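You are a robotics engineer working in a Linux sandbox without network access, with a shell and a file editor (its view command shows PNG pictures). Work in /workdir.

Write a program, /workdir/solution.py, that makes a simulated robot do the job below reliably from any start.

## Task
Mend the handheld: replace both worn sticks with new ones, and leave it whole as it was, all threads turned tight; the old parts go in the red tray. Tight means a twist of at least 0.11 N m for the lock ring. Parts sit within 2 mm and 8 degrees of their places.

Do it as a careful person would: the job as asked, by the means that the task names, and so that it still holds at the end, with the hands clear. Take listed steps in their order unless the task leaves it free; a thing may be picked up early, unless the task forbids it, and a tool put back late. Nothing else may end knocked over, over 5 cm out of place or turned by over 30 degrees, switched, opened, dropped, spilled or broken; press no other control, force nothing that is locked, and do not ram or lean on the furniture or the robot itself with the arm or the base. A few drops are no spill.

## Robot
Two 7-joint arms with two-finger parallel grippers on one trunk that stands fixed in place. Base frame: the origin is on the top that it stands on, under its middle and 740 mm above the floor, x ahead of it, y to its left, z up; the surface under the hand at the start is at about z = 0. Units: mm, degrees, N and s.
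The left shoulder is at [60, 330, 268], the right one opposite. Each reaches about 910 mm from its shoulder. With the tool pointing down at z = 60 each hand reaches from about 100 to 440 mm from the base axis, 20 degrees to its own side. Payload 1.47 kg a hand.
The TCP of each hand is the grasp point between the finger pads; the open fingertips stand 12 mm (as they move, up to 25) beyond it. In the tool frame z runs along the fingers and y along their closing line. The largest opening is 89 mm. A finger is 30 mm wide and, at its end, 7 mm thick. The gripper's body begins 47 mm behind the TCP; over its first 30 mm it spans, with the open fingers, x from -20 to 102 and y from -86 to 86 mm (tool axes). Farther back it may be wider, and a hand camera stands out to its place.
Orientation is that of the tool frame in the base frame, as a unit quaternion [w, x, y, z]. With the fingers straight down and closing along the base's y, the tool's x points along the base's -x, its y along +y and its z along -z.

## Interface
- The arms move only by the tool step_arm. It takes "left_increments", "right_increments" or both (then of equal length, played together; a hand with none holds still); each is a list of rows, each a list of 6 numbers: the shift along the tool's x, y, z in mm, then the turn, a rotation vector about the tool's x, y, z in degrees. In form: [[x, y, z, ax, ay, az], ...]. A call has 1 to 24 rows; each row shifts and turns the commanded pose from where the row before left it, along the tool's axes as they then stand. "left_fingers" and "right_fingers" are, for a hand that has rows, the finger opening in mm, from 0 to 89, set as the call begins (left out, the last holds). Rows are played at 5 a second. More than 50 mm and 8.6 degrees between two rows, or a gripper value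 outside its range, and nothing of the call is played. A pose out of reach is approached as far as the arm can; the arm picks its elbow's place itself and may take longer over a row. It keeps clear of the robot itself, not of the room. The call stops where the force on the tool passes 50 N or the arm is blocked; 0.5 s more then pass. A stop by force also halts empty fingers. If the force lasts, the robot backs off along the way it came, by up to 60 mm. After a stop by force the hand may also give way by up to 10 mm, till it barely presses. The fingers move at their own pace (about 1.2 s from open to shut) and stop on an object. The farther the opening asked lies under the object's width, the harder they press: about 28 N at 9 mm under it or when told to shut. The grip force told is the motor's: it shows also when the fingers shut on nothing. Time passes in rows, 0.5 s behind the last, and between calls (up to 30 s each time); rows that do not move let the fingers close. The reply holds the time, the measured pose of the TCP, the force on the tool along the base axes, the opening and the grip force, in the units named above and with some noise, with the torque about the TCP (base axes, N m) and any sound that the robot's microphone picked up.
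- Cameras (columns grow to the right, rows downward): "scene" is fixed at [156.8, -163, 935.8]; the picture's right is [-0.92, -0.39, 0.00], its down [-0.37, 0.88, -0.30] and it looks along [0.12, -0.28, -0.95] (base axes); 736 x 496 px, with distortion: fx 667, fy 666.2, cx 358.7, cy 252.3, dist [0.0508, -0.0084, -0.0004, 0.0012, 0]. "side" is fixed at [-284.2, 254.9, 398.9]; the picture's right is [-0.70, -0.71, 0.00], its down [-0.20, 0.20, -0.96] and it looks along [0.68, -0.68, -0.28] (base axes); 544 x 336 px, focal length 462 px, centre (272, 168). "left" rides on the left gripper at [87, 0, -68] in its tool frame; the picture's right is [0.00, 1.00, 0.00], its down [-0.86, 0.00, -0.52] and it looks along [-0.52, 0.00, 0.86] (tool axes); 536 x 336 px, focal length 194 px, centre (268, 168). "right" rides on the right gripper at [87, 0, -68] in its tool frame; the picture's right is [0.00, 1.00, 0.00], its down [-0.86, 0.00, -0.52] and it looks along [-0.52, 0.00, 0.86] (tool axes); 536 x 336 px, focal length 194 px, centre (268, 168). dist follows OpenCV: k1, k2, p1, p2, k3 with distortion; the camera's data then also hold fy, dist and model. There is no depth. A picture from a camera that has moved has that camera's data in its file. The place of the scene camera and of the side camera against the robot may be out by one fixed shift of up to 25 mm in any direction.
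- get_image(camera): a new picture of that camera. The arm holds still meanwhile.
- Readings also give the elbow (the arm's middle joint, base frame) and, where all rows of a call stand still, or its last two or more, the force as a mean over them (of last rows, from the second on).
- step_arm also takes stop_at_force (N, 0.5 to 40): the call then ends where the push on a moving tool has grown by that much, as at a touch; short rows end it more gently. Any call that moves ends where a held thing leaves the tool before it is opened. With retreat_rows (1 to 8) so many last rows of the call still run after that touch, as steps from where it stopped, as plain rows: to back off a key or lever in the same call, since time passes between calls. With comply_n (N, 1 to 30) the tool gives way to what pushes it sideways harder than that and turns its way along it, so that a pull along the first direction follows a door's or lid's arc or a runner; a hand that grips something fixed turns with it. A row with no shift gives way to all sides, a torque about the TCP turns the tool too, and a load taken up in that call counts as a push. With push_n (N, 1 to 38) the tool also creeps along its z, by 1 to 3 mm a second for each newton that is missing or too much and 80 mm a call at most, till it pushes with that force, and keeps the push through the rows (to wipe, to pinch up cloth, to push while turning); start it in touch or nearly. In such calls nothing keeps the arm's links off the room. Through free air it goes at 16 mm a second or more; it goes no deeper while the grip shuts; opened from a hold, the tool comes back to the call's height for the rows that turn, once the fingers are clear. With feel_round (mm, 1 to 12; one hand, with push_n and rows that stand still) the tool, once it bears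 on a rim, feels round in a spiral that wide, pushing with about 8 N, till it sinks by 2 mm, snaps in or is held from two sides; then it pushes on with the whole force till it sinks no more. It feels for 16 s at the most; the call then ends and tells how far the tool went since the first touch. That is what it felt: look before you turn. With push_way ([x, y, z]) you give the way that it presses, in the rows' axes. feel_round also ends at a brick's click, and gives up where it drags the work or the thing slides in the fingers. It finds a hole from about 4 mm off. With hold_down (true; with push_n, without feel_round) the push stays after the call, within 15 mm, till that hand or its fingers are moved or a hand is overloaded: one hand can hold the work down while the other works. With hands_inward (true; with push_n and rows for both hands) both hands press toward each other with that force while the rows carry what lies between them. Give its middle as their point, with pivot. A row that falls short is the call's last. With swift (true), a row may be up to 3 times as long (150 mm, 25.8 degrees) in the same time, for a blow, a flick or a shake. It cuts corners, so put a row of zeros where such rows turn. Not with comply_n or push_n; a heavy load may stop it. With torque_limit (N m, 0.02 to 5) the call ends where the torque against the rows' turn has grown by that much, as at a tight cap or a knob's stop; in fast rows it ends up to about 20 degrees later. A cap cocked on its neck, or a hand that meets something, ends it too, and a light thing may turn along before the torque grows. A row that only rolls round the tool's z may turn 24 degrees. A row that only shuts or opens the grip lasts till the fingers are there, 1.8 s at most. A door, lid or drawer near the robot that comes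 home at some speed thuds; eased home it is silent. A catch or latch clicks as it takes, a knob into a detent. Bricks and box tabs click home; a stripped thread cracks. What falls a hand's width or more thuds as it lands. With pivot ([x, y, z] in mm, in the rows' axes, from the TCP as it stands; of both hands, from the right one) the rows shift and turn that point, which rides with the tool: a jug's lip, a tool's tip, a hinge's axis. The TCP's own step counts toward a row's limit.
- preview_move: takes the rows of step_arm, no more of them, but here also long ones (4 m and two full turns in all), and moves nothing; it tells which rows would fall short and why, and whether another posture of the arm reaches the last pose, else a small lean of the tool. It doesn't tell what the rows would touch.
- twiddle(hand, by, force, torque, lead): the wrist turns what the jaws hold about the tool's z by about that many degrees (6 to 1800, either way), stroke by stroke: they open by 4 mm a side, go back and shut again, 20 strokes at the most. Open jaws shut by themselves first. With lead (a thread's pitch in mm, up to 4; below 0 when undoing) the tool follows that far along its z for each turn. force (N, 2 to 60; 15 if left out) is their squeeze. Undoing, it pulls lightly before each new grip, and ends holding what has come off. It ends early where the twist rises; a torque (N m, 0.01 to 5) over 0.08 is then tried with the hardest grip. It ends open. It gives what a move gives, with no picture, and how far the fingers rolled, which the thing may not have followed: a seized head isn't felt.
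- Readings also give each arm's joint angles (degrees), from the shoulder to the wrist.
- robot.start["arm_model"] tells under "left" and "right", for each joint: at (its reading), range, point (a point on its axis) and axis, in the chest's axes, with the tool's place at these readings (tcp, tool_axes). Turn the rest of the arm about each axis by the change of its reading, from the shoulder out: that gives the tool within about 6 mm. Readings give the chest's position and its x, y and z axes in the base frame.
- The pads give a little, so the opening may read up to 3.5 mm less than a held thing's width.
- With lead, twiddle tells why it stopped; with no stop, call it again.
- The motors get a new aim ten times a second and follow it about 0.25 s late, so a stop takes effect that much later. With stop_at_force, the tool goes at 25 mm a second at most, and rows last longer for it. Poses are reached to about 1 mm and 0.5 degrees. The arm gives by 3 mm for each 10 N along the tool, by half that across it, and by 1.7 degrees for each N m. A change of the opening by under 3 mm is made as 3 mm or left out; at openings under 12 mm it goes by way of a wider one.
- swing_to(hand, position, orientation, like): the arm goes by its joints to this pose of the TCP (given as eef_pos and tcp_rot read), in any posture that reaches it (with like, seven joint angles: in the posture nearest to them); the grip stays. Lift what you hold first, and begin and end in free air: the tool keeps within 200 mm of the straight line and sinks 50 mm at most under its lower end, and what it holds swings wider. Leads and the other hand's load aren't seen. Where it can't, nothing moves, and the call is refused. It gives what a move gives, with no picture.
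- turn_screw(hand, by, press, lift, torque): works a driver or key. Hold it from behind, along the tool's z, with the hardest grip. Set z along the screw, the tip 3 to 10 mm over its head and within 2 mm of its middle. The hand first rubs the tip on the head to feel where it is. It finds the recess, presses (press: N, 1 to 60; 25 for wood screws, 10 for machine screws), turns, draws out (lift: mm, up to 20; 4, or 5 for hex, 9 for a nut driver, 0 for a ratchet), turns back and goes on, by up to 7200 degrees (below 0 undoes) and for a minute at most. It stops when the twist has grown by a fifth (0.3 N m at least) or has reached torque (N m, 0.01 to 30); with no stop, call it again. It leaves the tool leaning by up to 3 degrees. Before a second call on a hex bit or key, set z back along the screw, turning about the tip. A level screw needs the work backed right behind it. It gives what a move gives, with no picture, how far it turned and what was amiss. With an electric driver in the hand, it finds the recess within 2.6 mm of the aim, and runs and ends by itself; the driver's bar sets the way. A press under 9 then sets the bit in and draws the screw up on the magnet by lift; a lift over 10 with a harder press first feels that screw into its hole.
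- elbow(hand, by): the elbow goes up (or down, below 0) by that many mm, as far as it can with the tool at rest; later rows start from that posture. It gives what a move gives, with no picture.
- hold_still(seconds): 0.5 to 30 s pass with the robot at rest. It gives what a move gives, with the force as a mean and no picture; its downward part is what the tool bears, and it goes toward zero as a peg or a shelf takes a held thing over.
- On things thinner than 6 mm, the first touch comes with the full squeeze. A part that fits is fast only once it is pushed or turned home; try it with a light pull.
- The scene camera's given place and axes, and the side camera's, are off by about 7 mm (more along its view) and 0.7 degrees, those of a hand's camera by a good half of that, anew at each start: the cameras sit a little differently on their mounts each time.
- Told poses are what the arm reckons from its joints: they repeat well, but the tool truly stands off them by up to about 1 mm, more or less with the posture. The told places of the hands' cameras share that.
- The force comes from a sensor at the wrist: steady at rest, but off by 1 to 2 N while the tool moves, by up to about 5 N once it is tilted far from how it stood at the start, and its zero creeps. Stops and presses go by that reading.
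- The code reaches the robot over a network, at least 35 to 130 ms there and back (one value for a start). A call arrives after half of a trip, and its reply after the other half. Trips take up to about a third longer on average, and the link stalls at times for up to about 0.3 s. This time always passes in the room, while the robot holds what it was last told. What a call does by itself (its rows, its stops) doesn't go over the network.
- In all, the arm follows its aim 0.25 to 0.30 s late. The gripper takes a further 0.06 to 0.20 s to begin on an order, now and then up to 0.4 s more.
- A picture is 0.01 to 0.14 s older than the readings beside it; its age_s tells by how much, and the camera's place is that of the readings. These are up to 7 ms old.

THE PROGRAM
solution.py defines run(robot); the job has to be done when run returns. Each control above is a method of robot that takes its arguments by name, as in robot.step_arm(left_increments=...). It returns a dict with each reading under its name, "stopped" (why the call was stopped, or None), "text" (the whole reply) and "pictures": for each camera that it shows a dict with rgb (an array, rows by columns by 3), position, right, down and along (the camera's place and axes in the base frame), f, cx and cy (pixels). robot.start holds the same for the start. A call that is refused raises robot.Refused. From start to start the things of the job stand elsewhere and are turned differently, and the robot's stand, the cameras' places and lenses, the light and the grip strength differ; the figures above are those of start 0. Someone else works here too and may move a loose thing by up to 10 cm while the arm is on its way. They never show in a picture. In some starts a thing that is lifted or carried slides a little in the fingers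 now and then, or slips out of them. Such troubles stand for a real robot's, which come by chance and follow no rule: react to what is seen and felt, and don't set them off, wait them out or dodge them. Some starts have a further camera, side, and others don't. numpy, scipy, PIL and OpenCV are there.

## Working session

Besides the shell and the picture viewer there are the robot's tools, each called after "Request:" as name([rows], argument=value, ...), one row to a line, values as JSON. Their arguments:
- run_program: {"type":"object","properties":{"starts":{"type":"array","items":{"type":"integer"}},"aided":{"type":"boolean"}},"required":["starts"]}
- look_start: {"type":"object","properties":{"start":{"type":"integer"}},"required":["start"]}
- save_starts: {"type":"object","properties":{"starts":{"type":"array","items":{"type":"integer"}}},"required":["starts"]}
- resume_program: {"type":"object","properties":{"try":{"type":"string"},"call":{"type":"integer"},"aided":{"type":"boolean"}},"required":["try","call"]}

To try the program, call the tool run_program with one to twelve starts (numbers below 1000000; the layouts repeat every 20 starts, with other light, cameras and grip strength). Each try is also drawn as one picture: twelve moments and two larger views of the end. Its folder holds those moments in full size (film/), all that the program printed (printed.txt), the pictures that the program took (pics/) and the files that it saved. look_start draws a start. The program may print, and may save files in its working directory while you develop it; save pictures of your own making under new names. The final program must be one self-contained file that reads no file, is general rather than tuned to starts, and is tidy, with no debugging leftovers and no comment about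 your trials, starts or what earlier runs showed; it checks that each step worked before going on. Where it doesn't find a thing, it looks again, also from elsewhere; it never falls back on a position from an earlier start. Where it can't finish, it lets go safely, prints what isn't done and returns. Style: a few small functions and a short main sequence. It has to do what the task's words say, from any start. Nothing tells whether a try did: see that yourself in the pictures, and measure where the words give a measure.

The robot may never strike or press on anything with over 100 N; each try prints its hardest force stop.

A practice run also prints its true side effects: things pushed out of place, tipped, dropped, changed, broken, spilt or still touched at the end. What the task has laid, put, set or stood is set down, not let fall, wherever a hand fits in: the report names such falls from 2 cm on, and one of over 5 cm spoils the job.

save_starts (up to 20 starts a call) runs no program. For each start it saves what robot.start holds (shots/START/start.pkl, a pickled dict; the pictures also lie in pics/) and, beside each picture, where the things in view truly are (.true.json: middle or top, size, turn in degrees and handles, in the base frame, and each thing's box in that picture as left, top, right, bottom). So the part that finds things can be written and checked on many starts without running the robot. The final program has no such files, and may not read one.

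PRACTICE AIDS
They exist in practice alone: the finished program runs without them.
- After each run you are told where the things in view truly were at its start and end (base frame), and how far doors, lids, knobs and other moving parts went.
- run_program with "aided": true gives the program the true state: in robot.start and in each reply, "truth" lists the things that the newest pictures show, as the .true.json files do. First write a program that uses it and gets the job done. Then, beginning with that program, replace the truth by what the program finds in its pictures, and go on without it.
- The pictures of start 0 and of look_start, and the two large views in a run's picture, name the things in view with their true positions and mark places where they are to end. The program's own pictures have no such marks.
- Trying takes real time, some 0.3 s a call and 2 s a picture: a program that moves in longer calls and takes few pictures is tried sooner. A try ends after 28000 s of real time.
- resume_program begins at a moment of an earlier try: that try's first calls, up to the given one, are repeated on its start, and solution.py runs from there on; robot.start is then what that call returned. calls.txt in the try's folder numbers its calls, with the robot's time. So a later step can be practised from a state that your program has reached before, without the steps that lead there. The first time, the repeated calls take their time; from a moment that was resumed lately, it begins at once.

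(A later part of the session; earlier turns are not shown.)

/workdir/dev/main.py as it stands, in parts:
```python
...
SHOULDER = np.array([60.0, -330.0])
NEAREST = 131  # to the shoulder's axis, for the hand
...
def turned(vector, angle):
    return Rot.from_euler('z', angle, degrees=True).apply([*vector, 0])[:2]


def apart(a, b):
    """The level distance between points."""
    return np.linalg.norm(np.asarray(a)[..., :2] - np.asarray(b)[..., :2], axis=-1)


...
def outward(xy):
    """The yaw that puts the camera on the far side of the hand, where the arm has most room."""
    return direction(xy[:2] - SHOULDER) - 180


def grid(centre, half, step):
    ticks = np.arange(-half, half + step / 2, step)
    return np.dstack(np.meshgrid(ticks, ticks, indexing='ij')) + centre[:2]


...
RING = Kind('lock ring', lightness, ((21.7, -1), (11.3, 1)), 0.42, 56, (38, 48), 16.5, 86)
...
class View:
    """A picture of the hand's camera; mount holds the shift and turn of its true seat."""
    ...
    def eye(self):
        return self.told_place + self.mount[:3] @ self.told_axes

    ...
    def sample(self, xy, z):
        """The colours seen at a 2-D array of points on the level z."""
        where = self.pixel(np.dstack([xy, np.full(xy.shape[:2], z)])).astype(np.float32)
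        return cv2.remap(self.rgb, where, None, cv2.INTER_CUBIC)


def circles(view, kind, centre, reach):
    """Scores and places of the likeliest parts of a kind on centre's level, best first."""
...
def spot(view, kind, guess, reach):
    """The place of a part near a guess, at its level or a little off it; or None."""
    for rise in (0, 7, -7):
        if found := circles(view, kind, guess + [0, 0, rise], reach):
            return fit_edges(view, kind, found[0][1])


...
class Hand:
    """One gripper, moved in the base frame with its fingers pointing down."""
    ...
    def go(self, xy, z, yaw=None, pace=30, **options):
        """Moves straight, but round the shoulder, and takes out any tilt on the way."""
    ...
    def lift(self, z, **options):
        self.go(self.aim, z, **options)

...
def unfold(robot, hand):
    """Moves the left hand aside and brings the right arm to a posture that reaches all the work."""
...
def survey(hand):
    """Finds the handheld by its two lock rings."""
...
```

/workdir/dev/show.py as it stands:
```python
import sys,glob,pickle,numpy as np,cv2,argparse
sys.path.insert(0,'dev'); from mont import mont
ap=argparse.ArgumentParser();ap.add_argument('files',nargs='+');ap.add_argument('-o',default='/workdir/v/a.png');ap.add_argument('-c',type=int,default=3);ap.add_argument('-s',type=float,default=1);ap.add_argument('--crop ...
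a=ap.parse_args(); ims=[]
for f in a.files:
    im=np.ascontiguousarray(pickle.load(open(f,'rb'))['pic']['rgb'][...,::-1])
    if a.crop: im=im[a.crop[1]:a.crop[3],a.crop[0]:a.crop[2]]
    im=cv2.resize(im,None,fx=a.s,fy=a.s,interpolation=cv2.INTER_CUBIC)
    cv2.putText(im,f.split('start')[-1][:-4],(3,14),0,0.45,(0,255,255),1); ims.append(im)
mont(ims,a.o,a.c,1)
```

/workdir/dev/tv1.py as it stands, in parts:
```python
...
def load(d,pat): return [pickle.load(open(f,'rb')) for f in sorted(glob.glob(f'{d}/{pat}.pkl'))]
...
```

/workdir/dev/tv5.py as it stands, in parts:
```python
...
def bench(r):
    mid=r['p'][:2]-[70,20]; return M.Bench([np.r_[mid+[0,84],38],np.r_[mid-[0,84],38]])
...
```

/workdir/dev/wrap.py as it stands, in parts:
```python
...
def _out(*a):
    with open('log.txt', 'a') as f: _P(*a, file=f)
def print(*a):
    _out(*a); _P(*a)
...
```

```bash
cd /workdir; grep -A22 "^DROP 3" runs/045_start321/log.txt | cut -c1-330; grep -B3 -A1 "out of reach" runs/045_start326/log.txt runs/045_start323/log.txt | cut -c1-400; tail -30 runs/045_start326/log.txt | cut -c1-220
```

```text
DROP 3 at [ 13. 137.] -> [ 10. 119.] z [4.0, 49.0] tilt 44 pic 45
 331.2 #045 .touch  -> 49.0 | p=[252.8 -84.6  49. ] yaw=-128 w=55.7 fz=1.5 tq=-0.02 | lock[ 0.2 -0.4 27. ]y-21t44
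 334.0 #045 .!! stopped in row 4 (right hand): the held thing left the tool; the commanded pose is now the measured one [] | p=[253.5 -85.2  81.3] yaw=-128 w=30.0 fz=-0.4 tq=-0.01 | lock[ 0.5 11.2 19. ]y-16t44
 334.0 #045 pick RAISED Setback('the lock ring is not in the fingers') | p=[253.5 -85.2  81.3] yaw=-128 w=30.0 fz=-0.4 tq=-0.01 | lock[ 0.5 11.2 19. ]y-16t44
   the lock ring is not in the fingers
 336.1 #045 let_go  -> None | p=[253.3 -85.   85.4] yaw=-128 w=47.9 fz=-0.1 tq=-0.02 | lock[ 0.7 11.  19. ]y-16t44
REGRIP 0 {'name': 'lock ring', 'centre': [254.0, -74.0, 19.0], 'size': [44.0, 44.0, 11.0], 'yaw': -16.0, 'tilt': 44, 'foot_top_z': [-4.0, 41.0]}
 340.9 #046 .touch  -> 49.0 | p=[254.5 -74.2  49. ] yaw=-82 w=56.0 fz=0.5 tq=0.0 | lock[-0.5  0.2 19. ]y-16t44
 347.3 #046 .touch  -> 54.0 | p=[254.1 -73.4  54. ] yaw=-172 w=56.0 fz=0.3 tq=-0.01 | lock[-0.1 -0.6 19. ]y-16t44
 349.6 #046 .!! None ["right hand out of reach, approached as far as the arm can: row 3 (row 3: the arm would meet the robot's body; short by 0.0 mm and 4.0 degrees)"] | p=[253.5 -74.5  85.3] yaw=-191 w=56.0 fz=-0.1 tq=-0.02 | lock[ 0.5  0.5 19. ]y-16t44
 349.6 #046 pick RAISED Setback('a pose is out of reach') | p=[253.5 -74.5  85.3] yaw=-191 w=56.0 fz=-0.1 tq=-0.02 | lock[ 0.5  0.5 19. ]y-16t44
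   a pose is out of reach
 350.4 #046 let_go  -> None | p=[253.4 -74.4  85.4] yaw=-191 w=56.0 fz=-0.2 tq=-0.02 | lock[ 0.6  0.4 19. ]y-16t44
REGRIP 1 {'name': 'lock ring', 'centre': [254.0, -74.0, 19.0], 'size': [44.0, 44.0, 11.0], 'yaw': -16.0, 'tilt': 44, 'foot_top_z': [-4.0, 41.0]}
 354.1 #047 .touch  -> 54.2 | p=[253.8 -73.8  54.2] yaw=-172 w=56.0 fz=0.9 tq=-0.01 | lock[ 0.2 -0.2 19. ]y-16t44
 356.4 #047 .!! None ["right hand out of reach, approached as far as the arm can: row 3 (row 3: the arm would meet the robot's body; short by 0.0 mm and 4.0 degrees)"] | p=[254.1 -73.3  84.7] yaw=-190 w=56.0 fz=-0.4 tq=-0.01 | lock[-0.1 -0.7 19. ]y-16t44
 356.4 #047 pick RAISED Setback('a pose is out of reach') | p=[254.1 -73.3  84.7] yaw=-190 w=56.0 fz=-0.4 tq=-0.01 | lock[-0.1 -0.7 19. ]y-16t44
   a pose is out of reach
 357.3 #047 let_go  -> None | p=[254.  -73.4  84.7] yaw=-190 w=56.0 fz=-0.2 tq=-0.01 | lock[ 0.  -0.6 19. ]y-16t44
REGRIP 2 {'name': 'lock ring', 'centre': [254.0, -74.0, 19.0], 'size': [44.0, 44.0, 11.0], 'yaw': -16.0, 'tilt': 44, 'foot_top_z': [-4.0, 41.0]}
 358.3 #048 .!! None ["right hand out of reach, approached as far as the arm can: row 1 (row 1: the arm would meet the robot's body; short by 0.0 mm and 7.0 degrees)"] | p=[254.  -73.4  84.6] yaw=-190 w=56.0 fz=-0.1 tq=-0.02 | lock[ 0.  -0.6 19. ]y-16t44
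 358.3 #048 pick RAISED Setback('a pose is out of reach') | p=[254.  -73.4  84.6] yaw=-190 w=56.0 fz=-0.1 tq=-0.02 | lock[ 0.  -0.6 19. ]y-16t44
   a pose is out of reach
runs/045_start326/log.txt- 290.8 #038 .touch  -> 48.7 | p=[307.8 -74.5  48.7] yaw=-134 w=55.9 fz=0.2 tq=0.0 | lock[-0.8  0.5 19. ]y11t43
runs/045_start326/log.txt- 296.6 #038 .touch  -> 48.8 | p=[306.7 -73.9  48.8] yaw=-89 w=55.9 fz=0.1 tq=0.01 | lock[ 0.3 -0.1 19. ]y11t43
runs/045_start326/log.txt- 303.1 #038 .touch  -> 54.1 | p=[306.1 -74.2  54.1] yaw=-179 w=55.9 fz=0.1 tq=0.03 | lock[-0.1  0.2 19. ]y11t43
runs/045_start326/log.txt: 305.6 #038 .!! None ['right hand out of reach, approached as far as the arm can: row 4 (row 4: joint 6, 7 at its end (1 is at the shoulder); short by 1.0 mm and 7.0 degrees)'] | p=[307.6 -76.4  84.4] yaw=-201 w=55.6 fz=-0.5 tq=0.0 | lock[-1.6  2.4 19. ]y11t43
runs/045_start326/log.txt: 305.6 #038 pick RAISED Setback('a pose is out of reach') | p=[307.6 -76.4  84.4] yaw=-201 w=55.6 fz=-0.5 tq=0.0 | lock[-1.6  2.4 19. ]y11t43
runs/045_start326/log.txt:   a pose is out of reach
runs/045_start326/log.txt- 306.4 #038 let_go  -> None | p=[307.  -77.   85.5] yaw=-201 w=55.6 fz=-0.8 tq=0.0 | lock[-1.  3. 19.]y11t43
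--
runs/045_start323/log.txt-   the lock ring is not in the fingers
runs/045_start323/log.txt- 217.0 #024 let_go  -> None | p=[ 296.8 -376.3   84.9] yaw=-236 w=48.4 fz=-0.3 tq=0.02 | lock[ 1.2 -0.7 45. ]y-49t40 worn[ -6.8 -12.7  32. ]y-90t0
runs/045_start323/log.txt-REGRIP 2 {'name': 'lock ring', 'centre': [298.0, -377.0, 45.0], 'size': [44.0, 44.0, 11.0], 'yaw': -49.0, 'tilt': 40, 'foot_top_z': [23.0, 67.0]}
runs/045_start323/log.txt: 218.9 #025 .!! None ['right hand out of reach, approached as far as the arm can: row 6 (row 6: joint 6, 7 at its end (1 is at the shoulder); short by 1.0 mm and 7.0 degrees)'] | p=[ 296.9 -378.2   84.9] yaw=-273 w=55.6 fz=-0.5 tq=0.02 | lock[ 1.1  1.2 45. ]y-49t40 worn[ -6.9 -10.8  32. ]y-90t0
runs/045_start323/log.txt: 218.9 #025 pick RAISED Setback('a pose is out of reach') | p=[ 296.9 -378.2   84.9] yaw=-273 w=55.6 fz=-0.5 tq=0.02 | lock[ 1.1  1.2 45. ]y-49t40 worn[ -6.9 -10.8  32. ]y-90t0
runs/045_start323/log.txt:   a pose is out of reach
runs/045_start323/log.txt- 219.7 #025 let_go  -> None | p=[ 297.  -378.1   84.9] yaw=-273 w=55.6 fz=-0.5 tq=0.01 | lock[ 1.   1.1 45. ]y-49t40 worn[ -7.  -10.9  32. ]y-90t0
 414.2 #056 .touch  -> 57.9 | p=[333.6 -30.5  57.9] yaw=-133 w=43.5 fz=0.0 tq=-0.03 | lock[ 0.4 -0.5 36. ]y82t8 worn[-1.6 -1.5 32. ]y-73t8
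 414.2 #056 set_down RAISED Setback('something is in the way of the lock ring') | p=[333.6 -30.5  57.9] yaw=-133 w=43.5 fz=0.0 tq=-0.03 | lock[ 0.4 -0.5 36. ]y82t8 worn[-1.6 -1.5 32. ]y-73t8
   something is in the way of the lock ring
 418.3 #056 .touch  -> 75.7 | p=[ 291.  -120.7   75.7] yaw=-138 w=42.9 fz=-4.1 tq=0.07 | lock[ 3.   2.7 53. ]y87t11 worn[ 2.   1.7 49. ]y-51t11
 420.1 #056 let_go  -> None | p=[ 291.6 -121.    85. ] yaw=-138 w=55.9 fz=-0.7 tq=-0.01 | lock[ 4.4  3.  51. ]y88t6 worn[ 3.4  2.  48. ]y-50t6
REGRIP 0 {'name': 'lock ring', 'centre': [297.0, -118.0, 51.0], 'size': [44.0, 44.0, 11.0], 'yaw': 88.0, 'tilt': 6, 'foot_top_z': [42.0, 60.0]}
 425.2 #057 .touch  -> 72.7 | p=[ 297.4 -118.5   72.7] yaw=-93 w=55.9 fz=-0.8 tq=-0.01 | lock[-0.4  0.5 51. ]y88t6 worn[-2.4 -1.5 48. ]y-50t6
 427.4 #057 pick lock -> None | p=[ 297.1 -118.5   92.5] yaw=-93 w=44.3 fz=-3.4 tq=-0.01 | lock[-0.1  0.5 71. ]y88t13 worn[-1.1 -0.5 67. ]y-50t13
 428.4 #058 parking_spot  -> [333.5 -30.7] | p=[322.4 -80.5  85.7] yaw=-88 w=44.3 fz=-1.8 tq=-0.04 | lock[ 0.6 -0.5 64. ]y93t10 worn[-1.4 -0.5 61. ]y-61t10
 432.5 #058 .touch  -> 57.6 | p=[333.8 -30.8  57.6] yaw=-132 w=44.0 fz=-2.1 tq=-0.04 | lock[ 1.2 -0.2 38. ]y49t5 worn[-0.8 -1.2 34. ]y-70t5
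 433.5 #058 .touch  -> 58.2 | p=[334.1 -31.1  58.2] yaw=-132 w=44.0 fz=-2.1 tq=-0.01 | lock[ 0.9  0.1 38. ]y49t5 worn[-1.1 -0.9 35. ]y-70t5
 433.5 #058 set_down RAISED Setback('something is in the way of the lock ring') | p=[334.1 -31.1  58.2] yaw=-132 w=44.0 fz=-2.1 tq=-0.01 | lock[ 0.9  0.1 38. ]y49t5 worn[-1.1 -0.9 35. ]y-70t5
   something is in the way of the lock ring
 438.3 #058 .touch  -> 70.2 | p=[ 296.4 -117.7   70.2] yaw=-93 w=44.0 fz=-2.7 tq=0.01 | lock[-0.4 -0.3 50. ]y88t7 worn[-1.4 -1.3 46. ]y-42t7
 440.4 #058 let_go  -> None | p=[ 297.  -118.    84.8] yaw=-93 w=55.9 fz=-0.8 tq=-0.01 | lock[-1.  0. 50.]y88t7 worn[-2. -1. 46.]y-42t7
REGRIP 1 {'name': 'lock ring', 'centre': [296.0, -118.0, 50.0], 'size': [44.0, 44.0, 11.0], 'yaw': 88.0, 'tilt': 7, 'foot_top_z': [42.0, 58.0]}
 446.7 #059 .touch  -> 70.7 | p=[ 296.5 -118.    70.7] yaw=-183 w=55.9 fz=-0.7 tq=-0.01 | lock[-0.5  0.  50. ]y88t7 worn[-1.5 -1.  46. ]y-42t7
 449.2 #059 pick lock -> None | p=[ 296.1 -117.6   91.1] yaw=-183 w=44.3 fz=-3.1 tq=-0.05 | lock[-1.1 -1.4 70. ]y87t12 worn[-2.1 -2.4 67. ]y-43t12
 452.2 #060 parking_spot  -> [333.5 -30.7] | p=[322.4 -80.5  86.6] yaw=-88 w=44.3 fz=1.6 tq=-0.02 | lock[-0.4 -1.5 66. ]y-180t19
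 458.1 #060 .touch  -> 32.5 | p=[333.9 -30.4  32.5] yaw=-132 w=44.3 fz=-0.8 tq=-0.01 | lock[ 0.1 -1.6 12. ]y137t16
 460.4 #060 set_down  -> None | p=[334.2 -30.6  86.3] yaw=-132 w=56.4 fz=-0.7 tq=-0.01 | lock[-0.2 -1.4  6. ]y138t0
REGRIP 2 {'name': 'lock ring', 'centre': [334.0, -32.0, 6.0], 'size': [44.0, 44.0, 11.0], 'yaw': 138.0, 'tilt': 0, 'foot_top_z': [0.0, 11.0]}
   tries 3
 465.5 #063 .locate lock -> [333.7 -31.4  10.3] | p=[333.9 -31.6  85.2] yaw=-178 w=56.4 fz=-0.8 tq=0.0 | lock[ 0.3 -0.6  6. ]y138t0
 465.5 #063 take_off_ring  -> [333.7 -31.4  10.3] | p=[333.9 -31.6  85.2] yaw=-178 w=56.4 fz=-0.8 tq=0.0 | lock[ 0.1 -0.4  6. ]y138t0
 470.7 #063 .touch  -> 28.1 | p=[333.9 -31.3  28.1] yaw=-133 w=56.4 fz=-0.6 tq=0.0 | lock[ 0.1 -0.7  6. ]y138t0
 474.0 #063 pick lock -> None | p=[334.  -31.2  86.9] yaw=-133 w=44.0 fz=-0.8 tq=-0.01 | lock[ 0.  -0.8 64. ]y138t0
 480.7 #064 far  -> None | p=[ 362.1 -185.   199.9] yaw=-175 w=55.9 fz=-0.6 tq=-0.01 | 
lost
 487.1 #067 let_go  -> None | p=[ 312.1 -264.8  199.7] yaw=-90 w=55.9 fz=-0.5 tq=-0.01 | 
```

```bash
cd /workdir; cat > dev/rdata.py <<'EOF'
import glob,re,pickle,numpy as np
def cases(pat='runs/045*'):
    out=[]
    for r in sorted(glob.glob(pat)):
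        for l in open(r+'/log.txt'):
            m=re.match(r'DROP.*tilt (\d+) pic (\d+)',l)
            if m:
                n=int(m[2]); fs=[f'{r}/{k:03d}_data.pkl' for k in (n-1,n)]
                far=[f for f in sorted(glob.glob(r+'/*_far.pkl')) if int(f.split('/')[-1][:3])<n][-1]
                d=pickle.load(open(fs[1],'rb'))
                t=min((x for x in d['truth'] if x['name']=='lock ring'),key=lambda x:np.hypot(*(np.array(x['centre'])-d['p'])[:2]))
                out.append((int(m[1]),fs,far,t))
    return out
if __name__=='__main__':
    print(' '.join(f for c in cases() if c[0]>20 for f in c[1]))
EOF
python3 dev/show.py $(python3 dev/rdata.py) -c 6 -s 1.4 --crop 188 70 348 230
```

```text
(no output)
```

View /workdir/v/a.png

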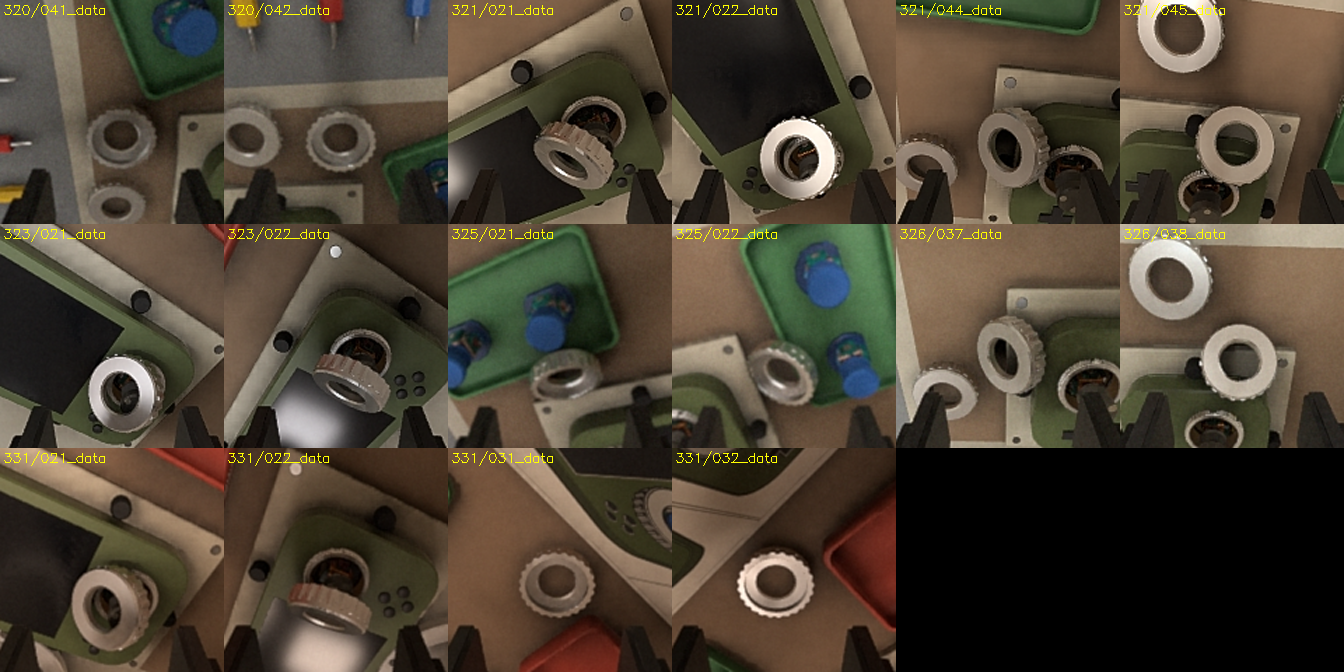

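```bash
cd /workdir; cat > dev/ttip.py <<'EOF'
import sys,time,copy; sys.path.insert(0,'dev')
from main import *; from rdata import *
np.set_printoptions(precision=1,suppress=True,linewidth=200)
def load(f):
    d=pickle.load(open(f,'rb')); return View(d['pic'],d['mount'])
def likeness(view, kind, centre, reach):
    xy = grid(centre, reach + 26, 1)
    slope = np.dstack(np.gradient(cv2.GaussianBlur(kind.shade(view.sample(xy, centre[2])), (0, 0), 0.7)))
    slope /= np.linalg.norm(slope, axis=-1, keepdims=True) + 0.04
    around = grid(np.zeros(2), 24, 1)
    far = np.linalg.norm(around, axis=-1, keepdims=True) + 1e-6
    bands = [(np.exp(-(far - radius) ** 2), sign) for radius, sign in kind.edges]
    kernel = np.mean([sign * band / band.sum() for band, sign in bands], 0) * around / far
    return sum(cv2.filter2D(slope[..., i], -1, kernel[..., i]) for i in (0, 1))[26:-26, 26:-26]
def tipped(view,pivot,turn):
    v=copy.copy(view); v.told_place,v.told_axes=pivot+(view.told_place-pivot)@turn,view.told_axes@turn; return v
def search(views,guess,reach=40):
    out=[]
    for tilt in (20,42):
      for a in range(0,360,20 if tilt>30 else 30):
        turn=Rot.from_rotvec([*turned([0,tilt],a),0],degrees=True).as_matrix()
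        vs=[tipped(v,guess,turn) for v in views]
        for rise in range(-36,37,3):
            c=guess+[0,0,rise]
            ss=[likeness(v,RING,c,reach) for v in vs]; s=np.mean(ss,0); i=np.unravel_index(s.argmax(),s.shape)
            out.append((s[i],tilt,a,guess+turn@np.r_[np.array(i)-reach,rise],turn[:,2],[round(float(x[i]),2) for x in ss]))
    return sorted(out,key=lambda x:-x[0])
if __name__=='__main__':
  for tilt,fs,far,t in cases():
    if tilt<5: continue
    c=np.array(t['centre']); t0=time.time()
    o=search([load(f) for f in fs],np.r_[c[:2]+[7,-9],35])
    print(fs[0][9:21],'true tilt',tilt,c,f'{time.time()-t0:.1f}s')
    for s,ti,a,p,n,ss in o[:3]: print(f'     {s:.2f} {ss} tilt {ti} az {a} err',p-5.5*n-c)
EOF
python3 dev/ttip.py
```

```text
start320/021 true tilt 8 [ 249. -358.   35.] 6.2s
     0.75 [0.77, 0.74] tilt 20 az 60 err [-0.  -1.  -0.7]
     0.73 [0.75, 0.71] tilt 20 az 30 err [-0.7 -0.4 -1.8]
     0.73 [0.77, 0.68] tilt 20 az 90 err [-1.  -1.3 -2.3]
start320/041 true tilt 180 [ 278. -136.    6.] 5.5s
     0.52 [0.5, 0.53] tilt 20 az 90 err [ 0.  -2.2 -4.9]
     0.50 [0.51, 0.48] tilt 20 az 0 err [-2.3  0.  -5.4]
     0.50 [0.5, 0.5] tilt 20 az 120 err [ 0.7 -1.8 -5.8]
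start321/021 true tilt 38 [ 238. -273.   45.] 5.7s
     0.58 [0.39, 0.77] tilt 42 az 100 err [2.2 0.3 1.8]
     0.57 [0.32, 0.82] tilt 42 az 80 err [-0.9 -1.6 -2.6]
     0.56 [0.37, 0.76] tilt 42 az 100 err [-0.4 -0.3 -2.1]
start321/030 true tilt 8 [ 258. -144.   35.] 5.5s
     0.65 [0.7, 0.59] tilt 20 az 300 err [-0.6  2.  -1. ]
     0.65 [0.67, 0.62] tilt 20 az 330 err [-1.1  0.6 -1.6]
     0.59 [0.67, 0.52] tilt 20 az 0 err [-0.5  1.  -3.1]
start321/044 true tilt 44 [253. -85.  27.] 5.6s
     0.68 [0.65, 0.72] tilt 42 az 80 err [0.6 0.6 1.2]
     0.68 [0.61, 0.74] tilt 42 az 80 err [ 0.1  0.1 -2.4]
     0.66 [0.56, 0.76] tilt 42 az 100 err [ 0.9 -1.2 -3.2]
start323/021 true tilt 42 [ 293. -379.   45.] 5.7s
     0.69 [0.8, 0.59] tilt 42 az 80 err [-0.4 -1.1  1. ]
     0.46 [0.81, 0.11] tilt 42 az 80 err [-1.8 -2.3 -1.8]
     0.44 [0.65, 0.22] tilt 20 az 60 err [-2.9 -2.  -3.5]
start325/021 true tilt 153 [ 363. -151.   15.] 5.4s
     0.51 [0.49, 0.53] tilt 42 az 180 err [ 4.1  0.  -2.2]
     0.50 [0.45, 0.55] tilt 42 az 200 err [ 4.4  1.3 -2.5]
     0.47 [0.41, 0.53] tilt 42 az 180 err [ 3.8 -1.  -6.4]
start326/037 true tilt 43 [307. -74.  19.] 5.4s
     0.72 [0.64, 0.8] tilt 42 az 80 err [-1.7 -0.8 -1.4]
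     0.71 [0.62, 0.79] tilt 42 az 80 err [-0.3  0.4  1.4]
     0.68 [0.54, 0.81] tilt 42 az 60 err [-1.5 -1.6 -1.4]
start331/021 true tilt 41 [ 191. -377.   45.] 5.4s
     0.45 [0.74, 0.16] tilt 42 az 80 err [-1.9 -1.5 -2.4]
     0.42 [0.6, 0.24] tilt 42 az 100 err [-0.4 -1.8 -0.7]
     0.40 [0.67, 0.12] tilt 42 az 80 err [-0.4 -1.9  1.7]
start331/031 true tilt 180 [ 337. -321.    6.] 5.5s
     0.63 [0.51, 0.75] tilt 20 az 330 err [-1.5  2.  -4.1]
     0.61 [0.51, 0.71] tilt 20 az 300 err [-0.   2.4 -3.9]
     0.61 [0.47, 0.75] tilt 20 az 300 err [-1.6  2.4 -6.8]
```

```bash
cd /workdir; cat > dev/exp13.py <<'EOF'

def run(robot):
    hand = Hand(robot, 'right')
    unfold(robot, hand); bench = survey(hand)
    for rel in ((0, 84), (-22, 174), (40, 180), (10, 130), (-60, 60), (110, 60), (0, -84), (0, -135), (120, -100)):
        p = bench.middle + rel; lim = []
        if apart(p, SHOULDER) < NEAREST: continue
        for sign, top in ((-1, 75), (1, 130)):
            hand.go(p, 80, outward(p)); got = top
            try: hand.go(p, 80, outward(p) + sign * top)
            except Setback as e: got = abs(hand.yaw - outward(p)); lim.append(str(e)[:12])
            lim.append(round(sign * got))
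        _out('REACH', rel, p.round(), round(outward(p)), lim, hand.joints.round())
        hand.go(p, 80, outward(p))
    hand.lift(160)
EOF
cat dev/main.py dev/wrap.py dev/exp13.py > solution.py
cat > dev/ttip2.py <<'EOF'
import sys; sys.path.insert(0,'dev')
from ttip import *
for tilt,fs,far,t in cases():
    c=np.array(t['centre']); place=np.r_[c[:2],c[2]+5]; across,sums=np.zeros((3,3)),np.zeros(3); L=[]; sc=[]
    for f in fs:
        v=load(f); sc.append(max([0]+[round(float(h[0]),2) for r in (0,7,-7) for h in circles(v,RING,place+[0,0,r],15)]))
        p=spot(v,RING,place,15)
        if p is None: continue
        line=(p-v.eye)/np.linalg.norm(p-v.eye); across+=np.eye(3)-np.outer(line,line); sums+=v.eye-line*(line@v.eye); L.append((v.eye,line))
    if len(L)==2:
        x=np.linalg.solve(across,sums); n=np.cross(L[0][1],L[1][1]); gap=abs((L[0][0]-L[1][0])@n)/np.linalg.norm(n)
        print(fs[0][9:21],tilt,sc,'->',x-c,f'gap {gap:.1f}')
    else: print(fs[0][9:21],tilt,sc,None)
EOF
python3 dev/ttip2.py
```

```text
start320/021 8 [0.8, 0.88] -> [0.8 0.5 6.2] gap 1.1
start320/029 0 [0.79, 0.83] -> [ 0.2 -0.3  4.3] gap 0.1
start320/035 0 [0.81, 0.81] -> [-0.1  0.3  3.8] gap 0.1
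start320/041 180 [0.53, 0.5] -> [ 0.   0.2 -0.9] gap 0.1
start321/021 38 [0, 0.6] None
start321/030 8 [0.72, 0.73] -> [0.5 0.4 5.3] gap 0.3
start321/038 0 [0.76, 0.77] -> [0.5 0.9 4.4] gap 0.0
start321/044 44 [0, 0.61] None
start323/021 42 [0.47, 0] None
start325/021 153 [0, 0] None
start326/021 0 [0.86, 0.85] -> [0.6 1.  4.6] gap 0.4
start326/029 0 [0.73, 0.7] -> [0.5 0.1 5.7] gap 0.0
start326/037 43 [0, 0.7] None
start326/046 0 [0.73, 0.68] -> [0.2 0.4 5.2] gap 0.0
start326/054 0 [0.67, 0.71] -> [0.6 0.6 5.3] gap 0.0
start331/021 41 [0.43, 0] None
start331/031 180 [0.48, 0.74] -> [0.3 0.7 0.4] gap 1.0
```

Request:
run_program(starts=[320,326,331], aided=true)

```text
start 320: the program ran to its end; ended at 162 s after 67 calls; force stops 0; side effects: none; picture: runs/046_start320/film.png
truly, at the start (base frame, mm): new stick middle [344.0, -170.0, 22.0], turned -70.0 degrees; new stick middle [363.0, -220.0, 22.0], turned -70.0 degrees; lock ring middle [242.0, -221.0, 33.0], turned -90.0 degrees; lock ring middle [242.0, -389.0, 33.0], turned -90.0 degrees; worn stick middle [240.0, -221.0, 32.0], turned -90.0 degrees; worn stick middle [240.0, -389.0, 32.0], turned -90.0 degrees; red tray top [378.0, -414.0, 4.0], turned -91.0 degrees; drift logger middle [438.0, 52.0, 33.0], turned -90.0 degrees; blue plug middle [320.0, -54.0, 6.0], turned -180.0 degrees; green tray middle [355.0, -194.0, 6.0], turned -70.0 degrees; wiring chart middle [586.0, 135.0, 133.0], turned -90.0 degrees; red plug middle [277.0, -54.0, 6.0], turned -180.0 degrees; yellow plug middle [234.0, -54.0, 6.0], turned -180.0 degrees; handheld middle [230.0, -305.0, 20.0], turned -90.0 degrees; leaflet middle [568.0, -347.0, 133.0], turned -88.0 degrees; green plug middle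 [191.0, -54.0, 6.0], turned -180.0 degrees
truly, at the end (base frame, mm): new stick middle [344.0, -170.0, 22.0], turned -70.0 degrees; new stick middle [363.0, -220.0, 22.0], turned -70.0 degrees; lock ring middle [242.0, -221.0, 33.0], turned -90.0 degrees; lock ring middle [242.0, -389.0, 33.0], turned -90.0 degrees; worn stick middle [240.0, -221.0, 32.0], turned -90.0 degrees; worn stick middle [240.0, -389.0, 32.0], turned -90.0 degrees; red tray top [378.0, -414.0, 4.0], turned -91.0 degrees; red tray middle [378.0, -414.0, 9.0], turned -91.0 degrees; leaflet middle [568.0, -347.0, 133.0], turned -88.0 degrees; handheld middle [230.0, -305.0, 20.0], turned -90.0 degrees; green tray middle [355.0, -194.0, 6.0], turned -70.0 degrees; stick jig middle [438.0, 218.0, 45.0], turned -90.0 degrees; blue plug middle [320.0, -54.0, 6.0], turned -180.0 degrees; red plug middle [277.0, -54.0, 6.0], turned -180.0 degrees; wiring chart middle [586.0, 135.0, 133.0], turned -90.0 degrees; yellow plug middle [234.0, -54.0, 6.0], turned -180.0 degrees

start 326: the program ran to its end; ended at 161 s after 67 calls; force stops 0; side effects: none; picture: runs/046_start326/film.png
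truly, at the start (base frame, mm): new stick middle [430.0, -103.0, 22.0], turned -80.0 degrees; new stick middle [439.0, -156.0, 22.0], turned -80.0 degrees; lock ring middle [292.0, -121.0, 33.0], turned -90.0 degrees; lock ring middle [292.0, -289.0, 33.0], turned -90.0 degrees; worn stick middle [290.0, -121.0, 32.0], turned -90.0 degrees; worn stick middle [290.0, -289.0, 32.0], turned -90.0 degrees; red tray top [411.0, -324.0, 4.0], turned 104.0 degrees; green tray middle [436.0, -129.0, 6.0], turned -80.0 degrees; blue plug middle [370.0, 46.0, 6.0], turned -180.0 degrees; leaflet middle [606.0, -251.0, 133.0], turned -90.0 degrees; handheld middle [280.0, -205.0, 20.0], turned -90.0 degrees; red tray middle [411.0, -324.0, 9.0], turned 104.0 degrees; red plug middle [327.0, 46.0, 6.0], turned -180.0 degrees; drift logger middle [488.0, 152.0, 33.0], turned -90.0 degrees; yellow plug middle [284.0, 46.0, 6.0], turned -180.0 degrees; green plug middle [241.0, 46.0, 6.0], turned -180.0 degrees
truly, at the end (base frame, mm): new stick middle [430.0, -103.0, 22.0], turned -80.0 degrees; new stick middle [439.0, -156.0, 22.0], turned -80.0 degrees; lock ring middle [292.0, -121.0, 33.0], turned -90.0 degrees; lock ring middle [292.0, -289.0, 33.0], turned -90.0 degrees; worn stick middle [290.0, -121.0, 32.0], turned -90.0 degrees; worn stick middle [290.0, -289.0, 32.0], turned -90.0 degrees; red tray top [411.0, -324.0, 4.0], turned 104.0 degrees; red tray middle [411.0, -324.0, 9.0], turned 104.0 degrees; leaflet middle [606.0, -251.0, 133.0], turned -90.0 degrees; handheld middle [280.0, -205.0, 20.0], turned -90.0 degrees; green tray middle [436.0, -129.0, 6.0], turned -80.0 degrees; stick jig middle [488.0, 318.0, 45.0], turned -90.0 degrees; drift logger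 middle [488.0, 152.0, 33.0], turned -90.0 degrees; blue plug middle [370.0, 46.0, 6.0], turned -180.0 degrees; red plug middle [327.0, 46.0, 6.0], turned -180.0 degrees; yellow plug middle [284.0, 46.0, 6.0], turned -180.0 degrees

start 331: the program ran to its end; ended at 145 s after 63 calls; force stops 0; side effects: none; picture: runs/046_start331/film.png
truly, at the start (base frame, mm): new stick middle [295.0, -164.0, 22.0], turned -86.0 degrees; new stick middle [299.0, -218.0, 22.0], turned -86.0 degrees; lock ring middle [192.0, -221.0, 33.0], turned -90.0 degrees; lock ring middle [192.0, -389.0, 33.0], turned -90.0 degrees; worn stick middle [190.0, -221.0, 32.0], turned -90.0 degrees; worn stick middle [190.0, -389.0, 32.0], turned -90.0 degrees; red tray top [301.0, -410.0, 4.0], turned -90.0 degrees; leaflet middle [464.0, -340.0, 133.0], turned -88.0 degrees; drift logger middle [388.0, 52.0, 33.0], turned -90.0 degrees; wiring chart middle [536.0, 135.0, 133.0], turned -90.0 degrees; blue plug middle [270.0, -55.0, 6.0], turned -180.0 degrees; red plug middle [227.0, -55.0, 6.0], turned -180.0 degrees; green tray middle [299.0, -191.0, 6.0], turned -86.0 degrees; yellow plug middle [184.0, -55.0, 6.0], turned -180.0 degrees; stick jig middle [388.0, 218.0, 45.0], turned -90.0 degrees; green plug middle [141.0, -55.0, 6.0], turned -180.0 degrees
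truly, at the end (base frame, mm): new stick middle [295.0, -164.0, 22.0], turned -86.0 degrees; new stick middle [299.0, -218.0, 22.0], turned -86.0 degrees; lock ring middle [192.0, -221.0, 33.0], turned -90.0 degrees; lock ring middle [192.0, -389.0, 33.0], turned -90.0 degrees; worn stick middle [190.0, -221.0, 32.0], turned -90.0 degrees; worn stick middle [190.0, -389.0, 32.0], turned -90.0 degrees; red tray top [301.0, -410.0, 4.0], turned -90.0 degrees; red tray middle [301.0, -410.0, 9.0], turned -90.0 degrees; leaflet middle [464.0, -340.0, 133.0], turned -88.0 degrees; handheld middle [180.0, -305.0, 20.0], turned -90.0 degrees; green tray middle [299.0, -191.0, 6.0], turned -86.0 degrees; stick jig middle [388.0, 218.0, 45.0], turned -90.0 degrees; wiring chart middle [536.0, 135.0, 133.0], turned -90.0 degrees; blue plug middle [270.0, -55.0, 6.0], turned -180.0 degrees; red plug middle [227.0, -55.0, 6.0], turned -180.0 degrees; yellow plug middle [184.0, -55.0, 6.0], turned -180.0 degrees
```

```bash
cd /workdir; for r in runs/046*; do echo == $r; grep -E "^REACH|CRASH" $r/log.txt; done
```

```text
== runs/046_start320
REACH (0, 84) [ 242. -220.] -149 [-75, 130] [ 124.   26. -108.  153. -142.  -42.    2.]
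REACH (-22, 174) [ 220. -130.] -129 ['a pose is ou', -71, 130] [ 126.   14.  -84.  142. -157.  -38.   23.]
REACH (40, 180) [ 282. -124.] -137 ['a pose is ou', -71, 130] [ 107.   32.  -81.  136. -135.  -49.    1.]
REACH (10, 130) [ 252. -174.] -141 [-75, 130] [ 120.   21.  -95.  146. -146.  -41.    9.]
REACH (-60, 60) [ 182. -244.] -145 [-75, 130] [ 150.   30. -133.  165. -146.  -42.    0.]
REACH (110, 60) [ 352. -244.] -164 [-75, 130] [  79.   30.  -79.  135. -137.  -48.    2.]
REACH (0, -84) [ 242. -388.] -198 [-75, 130] [  82.   24. -116.  156. -145.  -40.    2.]
REACH (0, -135) [ 242. -439.] -211 [-75, 130] [  61.   20. -106.  151. -148.  -40.    7.]
REACH (120, -100) [ 362. -404.] -194 [-75, 130] [  46.   32.  -76.  133. -136.  -49.   -0.]
== runs/046_start326
REACH (0, 84) [ 293. -121.] -138 ['a pose is ou', -72, 130] [ 103.   32.  -78.  133. -136.  -49.    3.]
REACH (-22, 174) [271. -31.] -125 ['a pose is ou', -59, 130] [ 101.   32.  -60.  120. -143.  -49.   13.]
REACH (40, 180) [333. -25.] -132 ['a pose is ou', -59, 130] [  91.   42.  -61.  110. -135.  -57.   10.]
REACH (10, 130) [303. -75.] -134 ['a pose is ou', -67, 130] [ 100.   37.  -72.  124. -134.  -53.    4.]
REACH (-60, 60) [ 233. -145.] -133 ['a pose is ou', -71, 130] [ 124.   14.  -86.  143. -156.  -38.   22.]
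REACH (110, 60) [ 403. -145.] -152 ['a pose is ou', -61, 130] [  76.   43.  -68.  115. -131.  -57.    5.]
REACH (0, -84) [ 293. -289.] -170 [-75, 130] [  94.   25.  -99.  148. -142.  -43.    4.]
REACH (0, -135) [ 293. -340.] -182 [-75, 130] [  83.   24. -100.  149. -143.  -42.    4.]
REACH (120, -100) [ 413. -305.] -176 ['a pose is ou', -67, 130] [  58.   37.  -72.  124. -134.  -53.    4.]
== runs/046_start331
REACH (0, 84) [ 192. -221.] -141 [-75, 130] [ 149.   27. -126.  161. -146.  -41.    3.]
REACH (-22, 174) [ 170. -131.] -119 [-75, 130] [ 148.   28. -103.  151. -139.  -44.   -0.]
REACH (40, 180) [ 232. -125.] -130 ['a pose is ou', -69, 130] [ 117.   15.  -76.  140. -157.  -39.   23.]
REACH (10, 130) [ 202. -175.] -133 [-75, 130] [ 147.   20. -112.  152. -151.  -39.   13.]
REACH (110, 60) [ 302. -245.] -161 [-75, 130] [  97.   25.  -92.  144. -142.  -43.    6.]
REACH (0, -84) [ 192. -389.] -204 ['a pose is ou', -72, 'a pose is ou', 72] [  80.   40. -128.  168. -137.  -48.   46.]
REACH (0, -135) [ 192. -440.] -220 [-75, 130] [  78.   22. -132.  160. -153.  -38.   13.]
REACH (120, -100) [ 312. -405.] -197 [-75, 130] [  58.   25.  -89.  143. -142.  -44.    6.]
```

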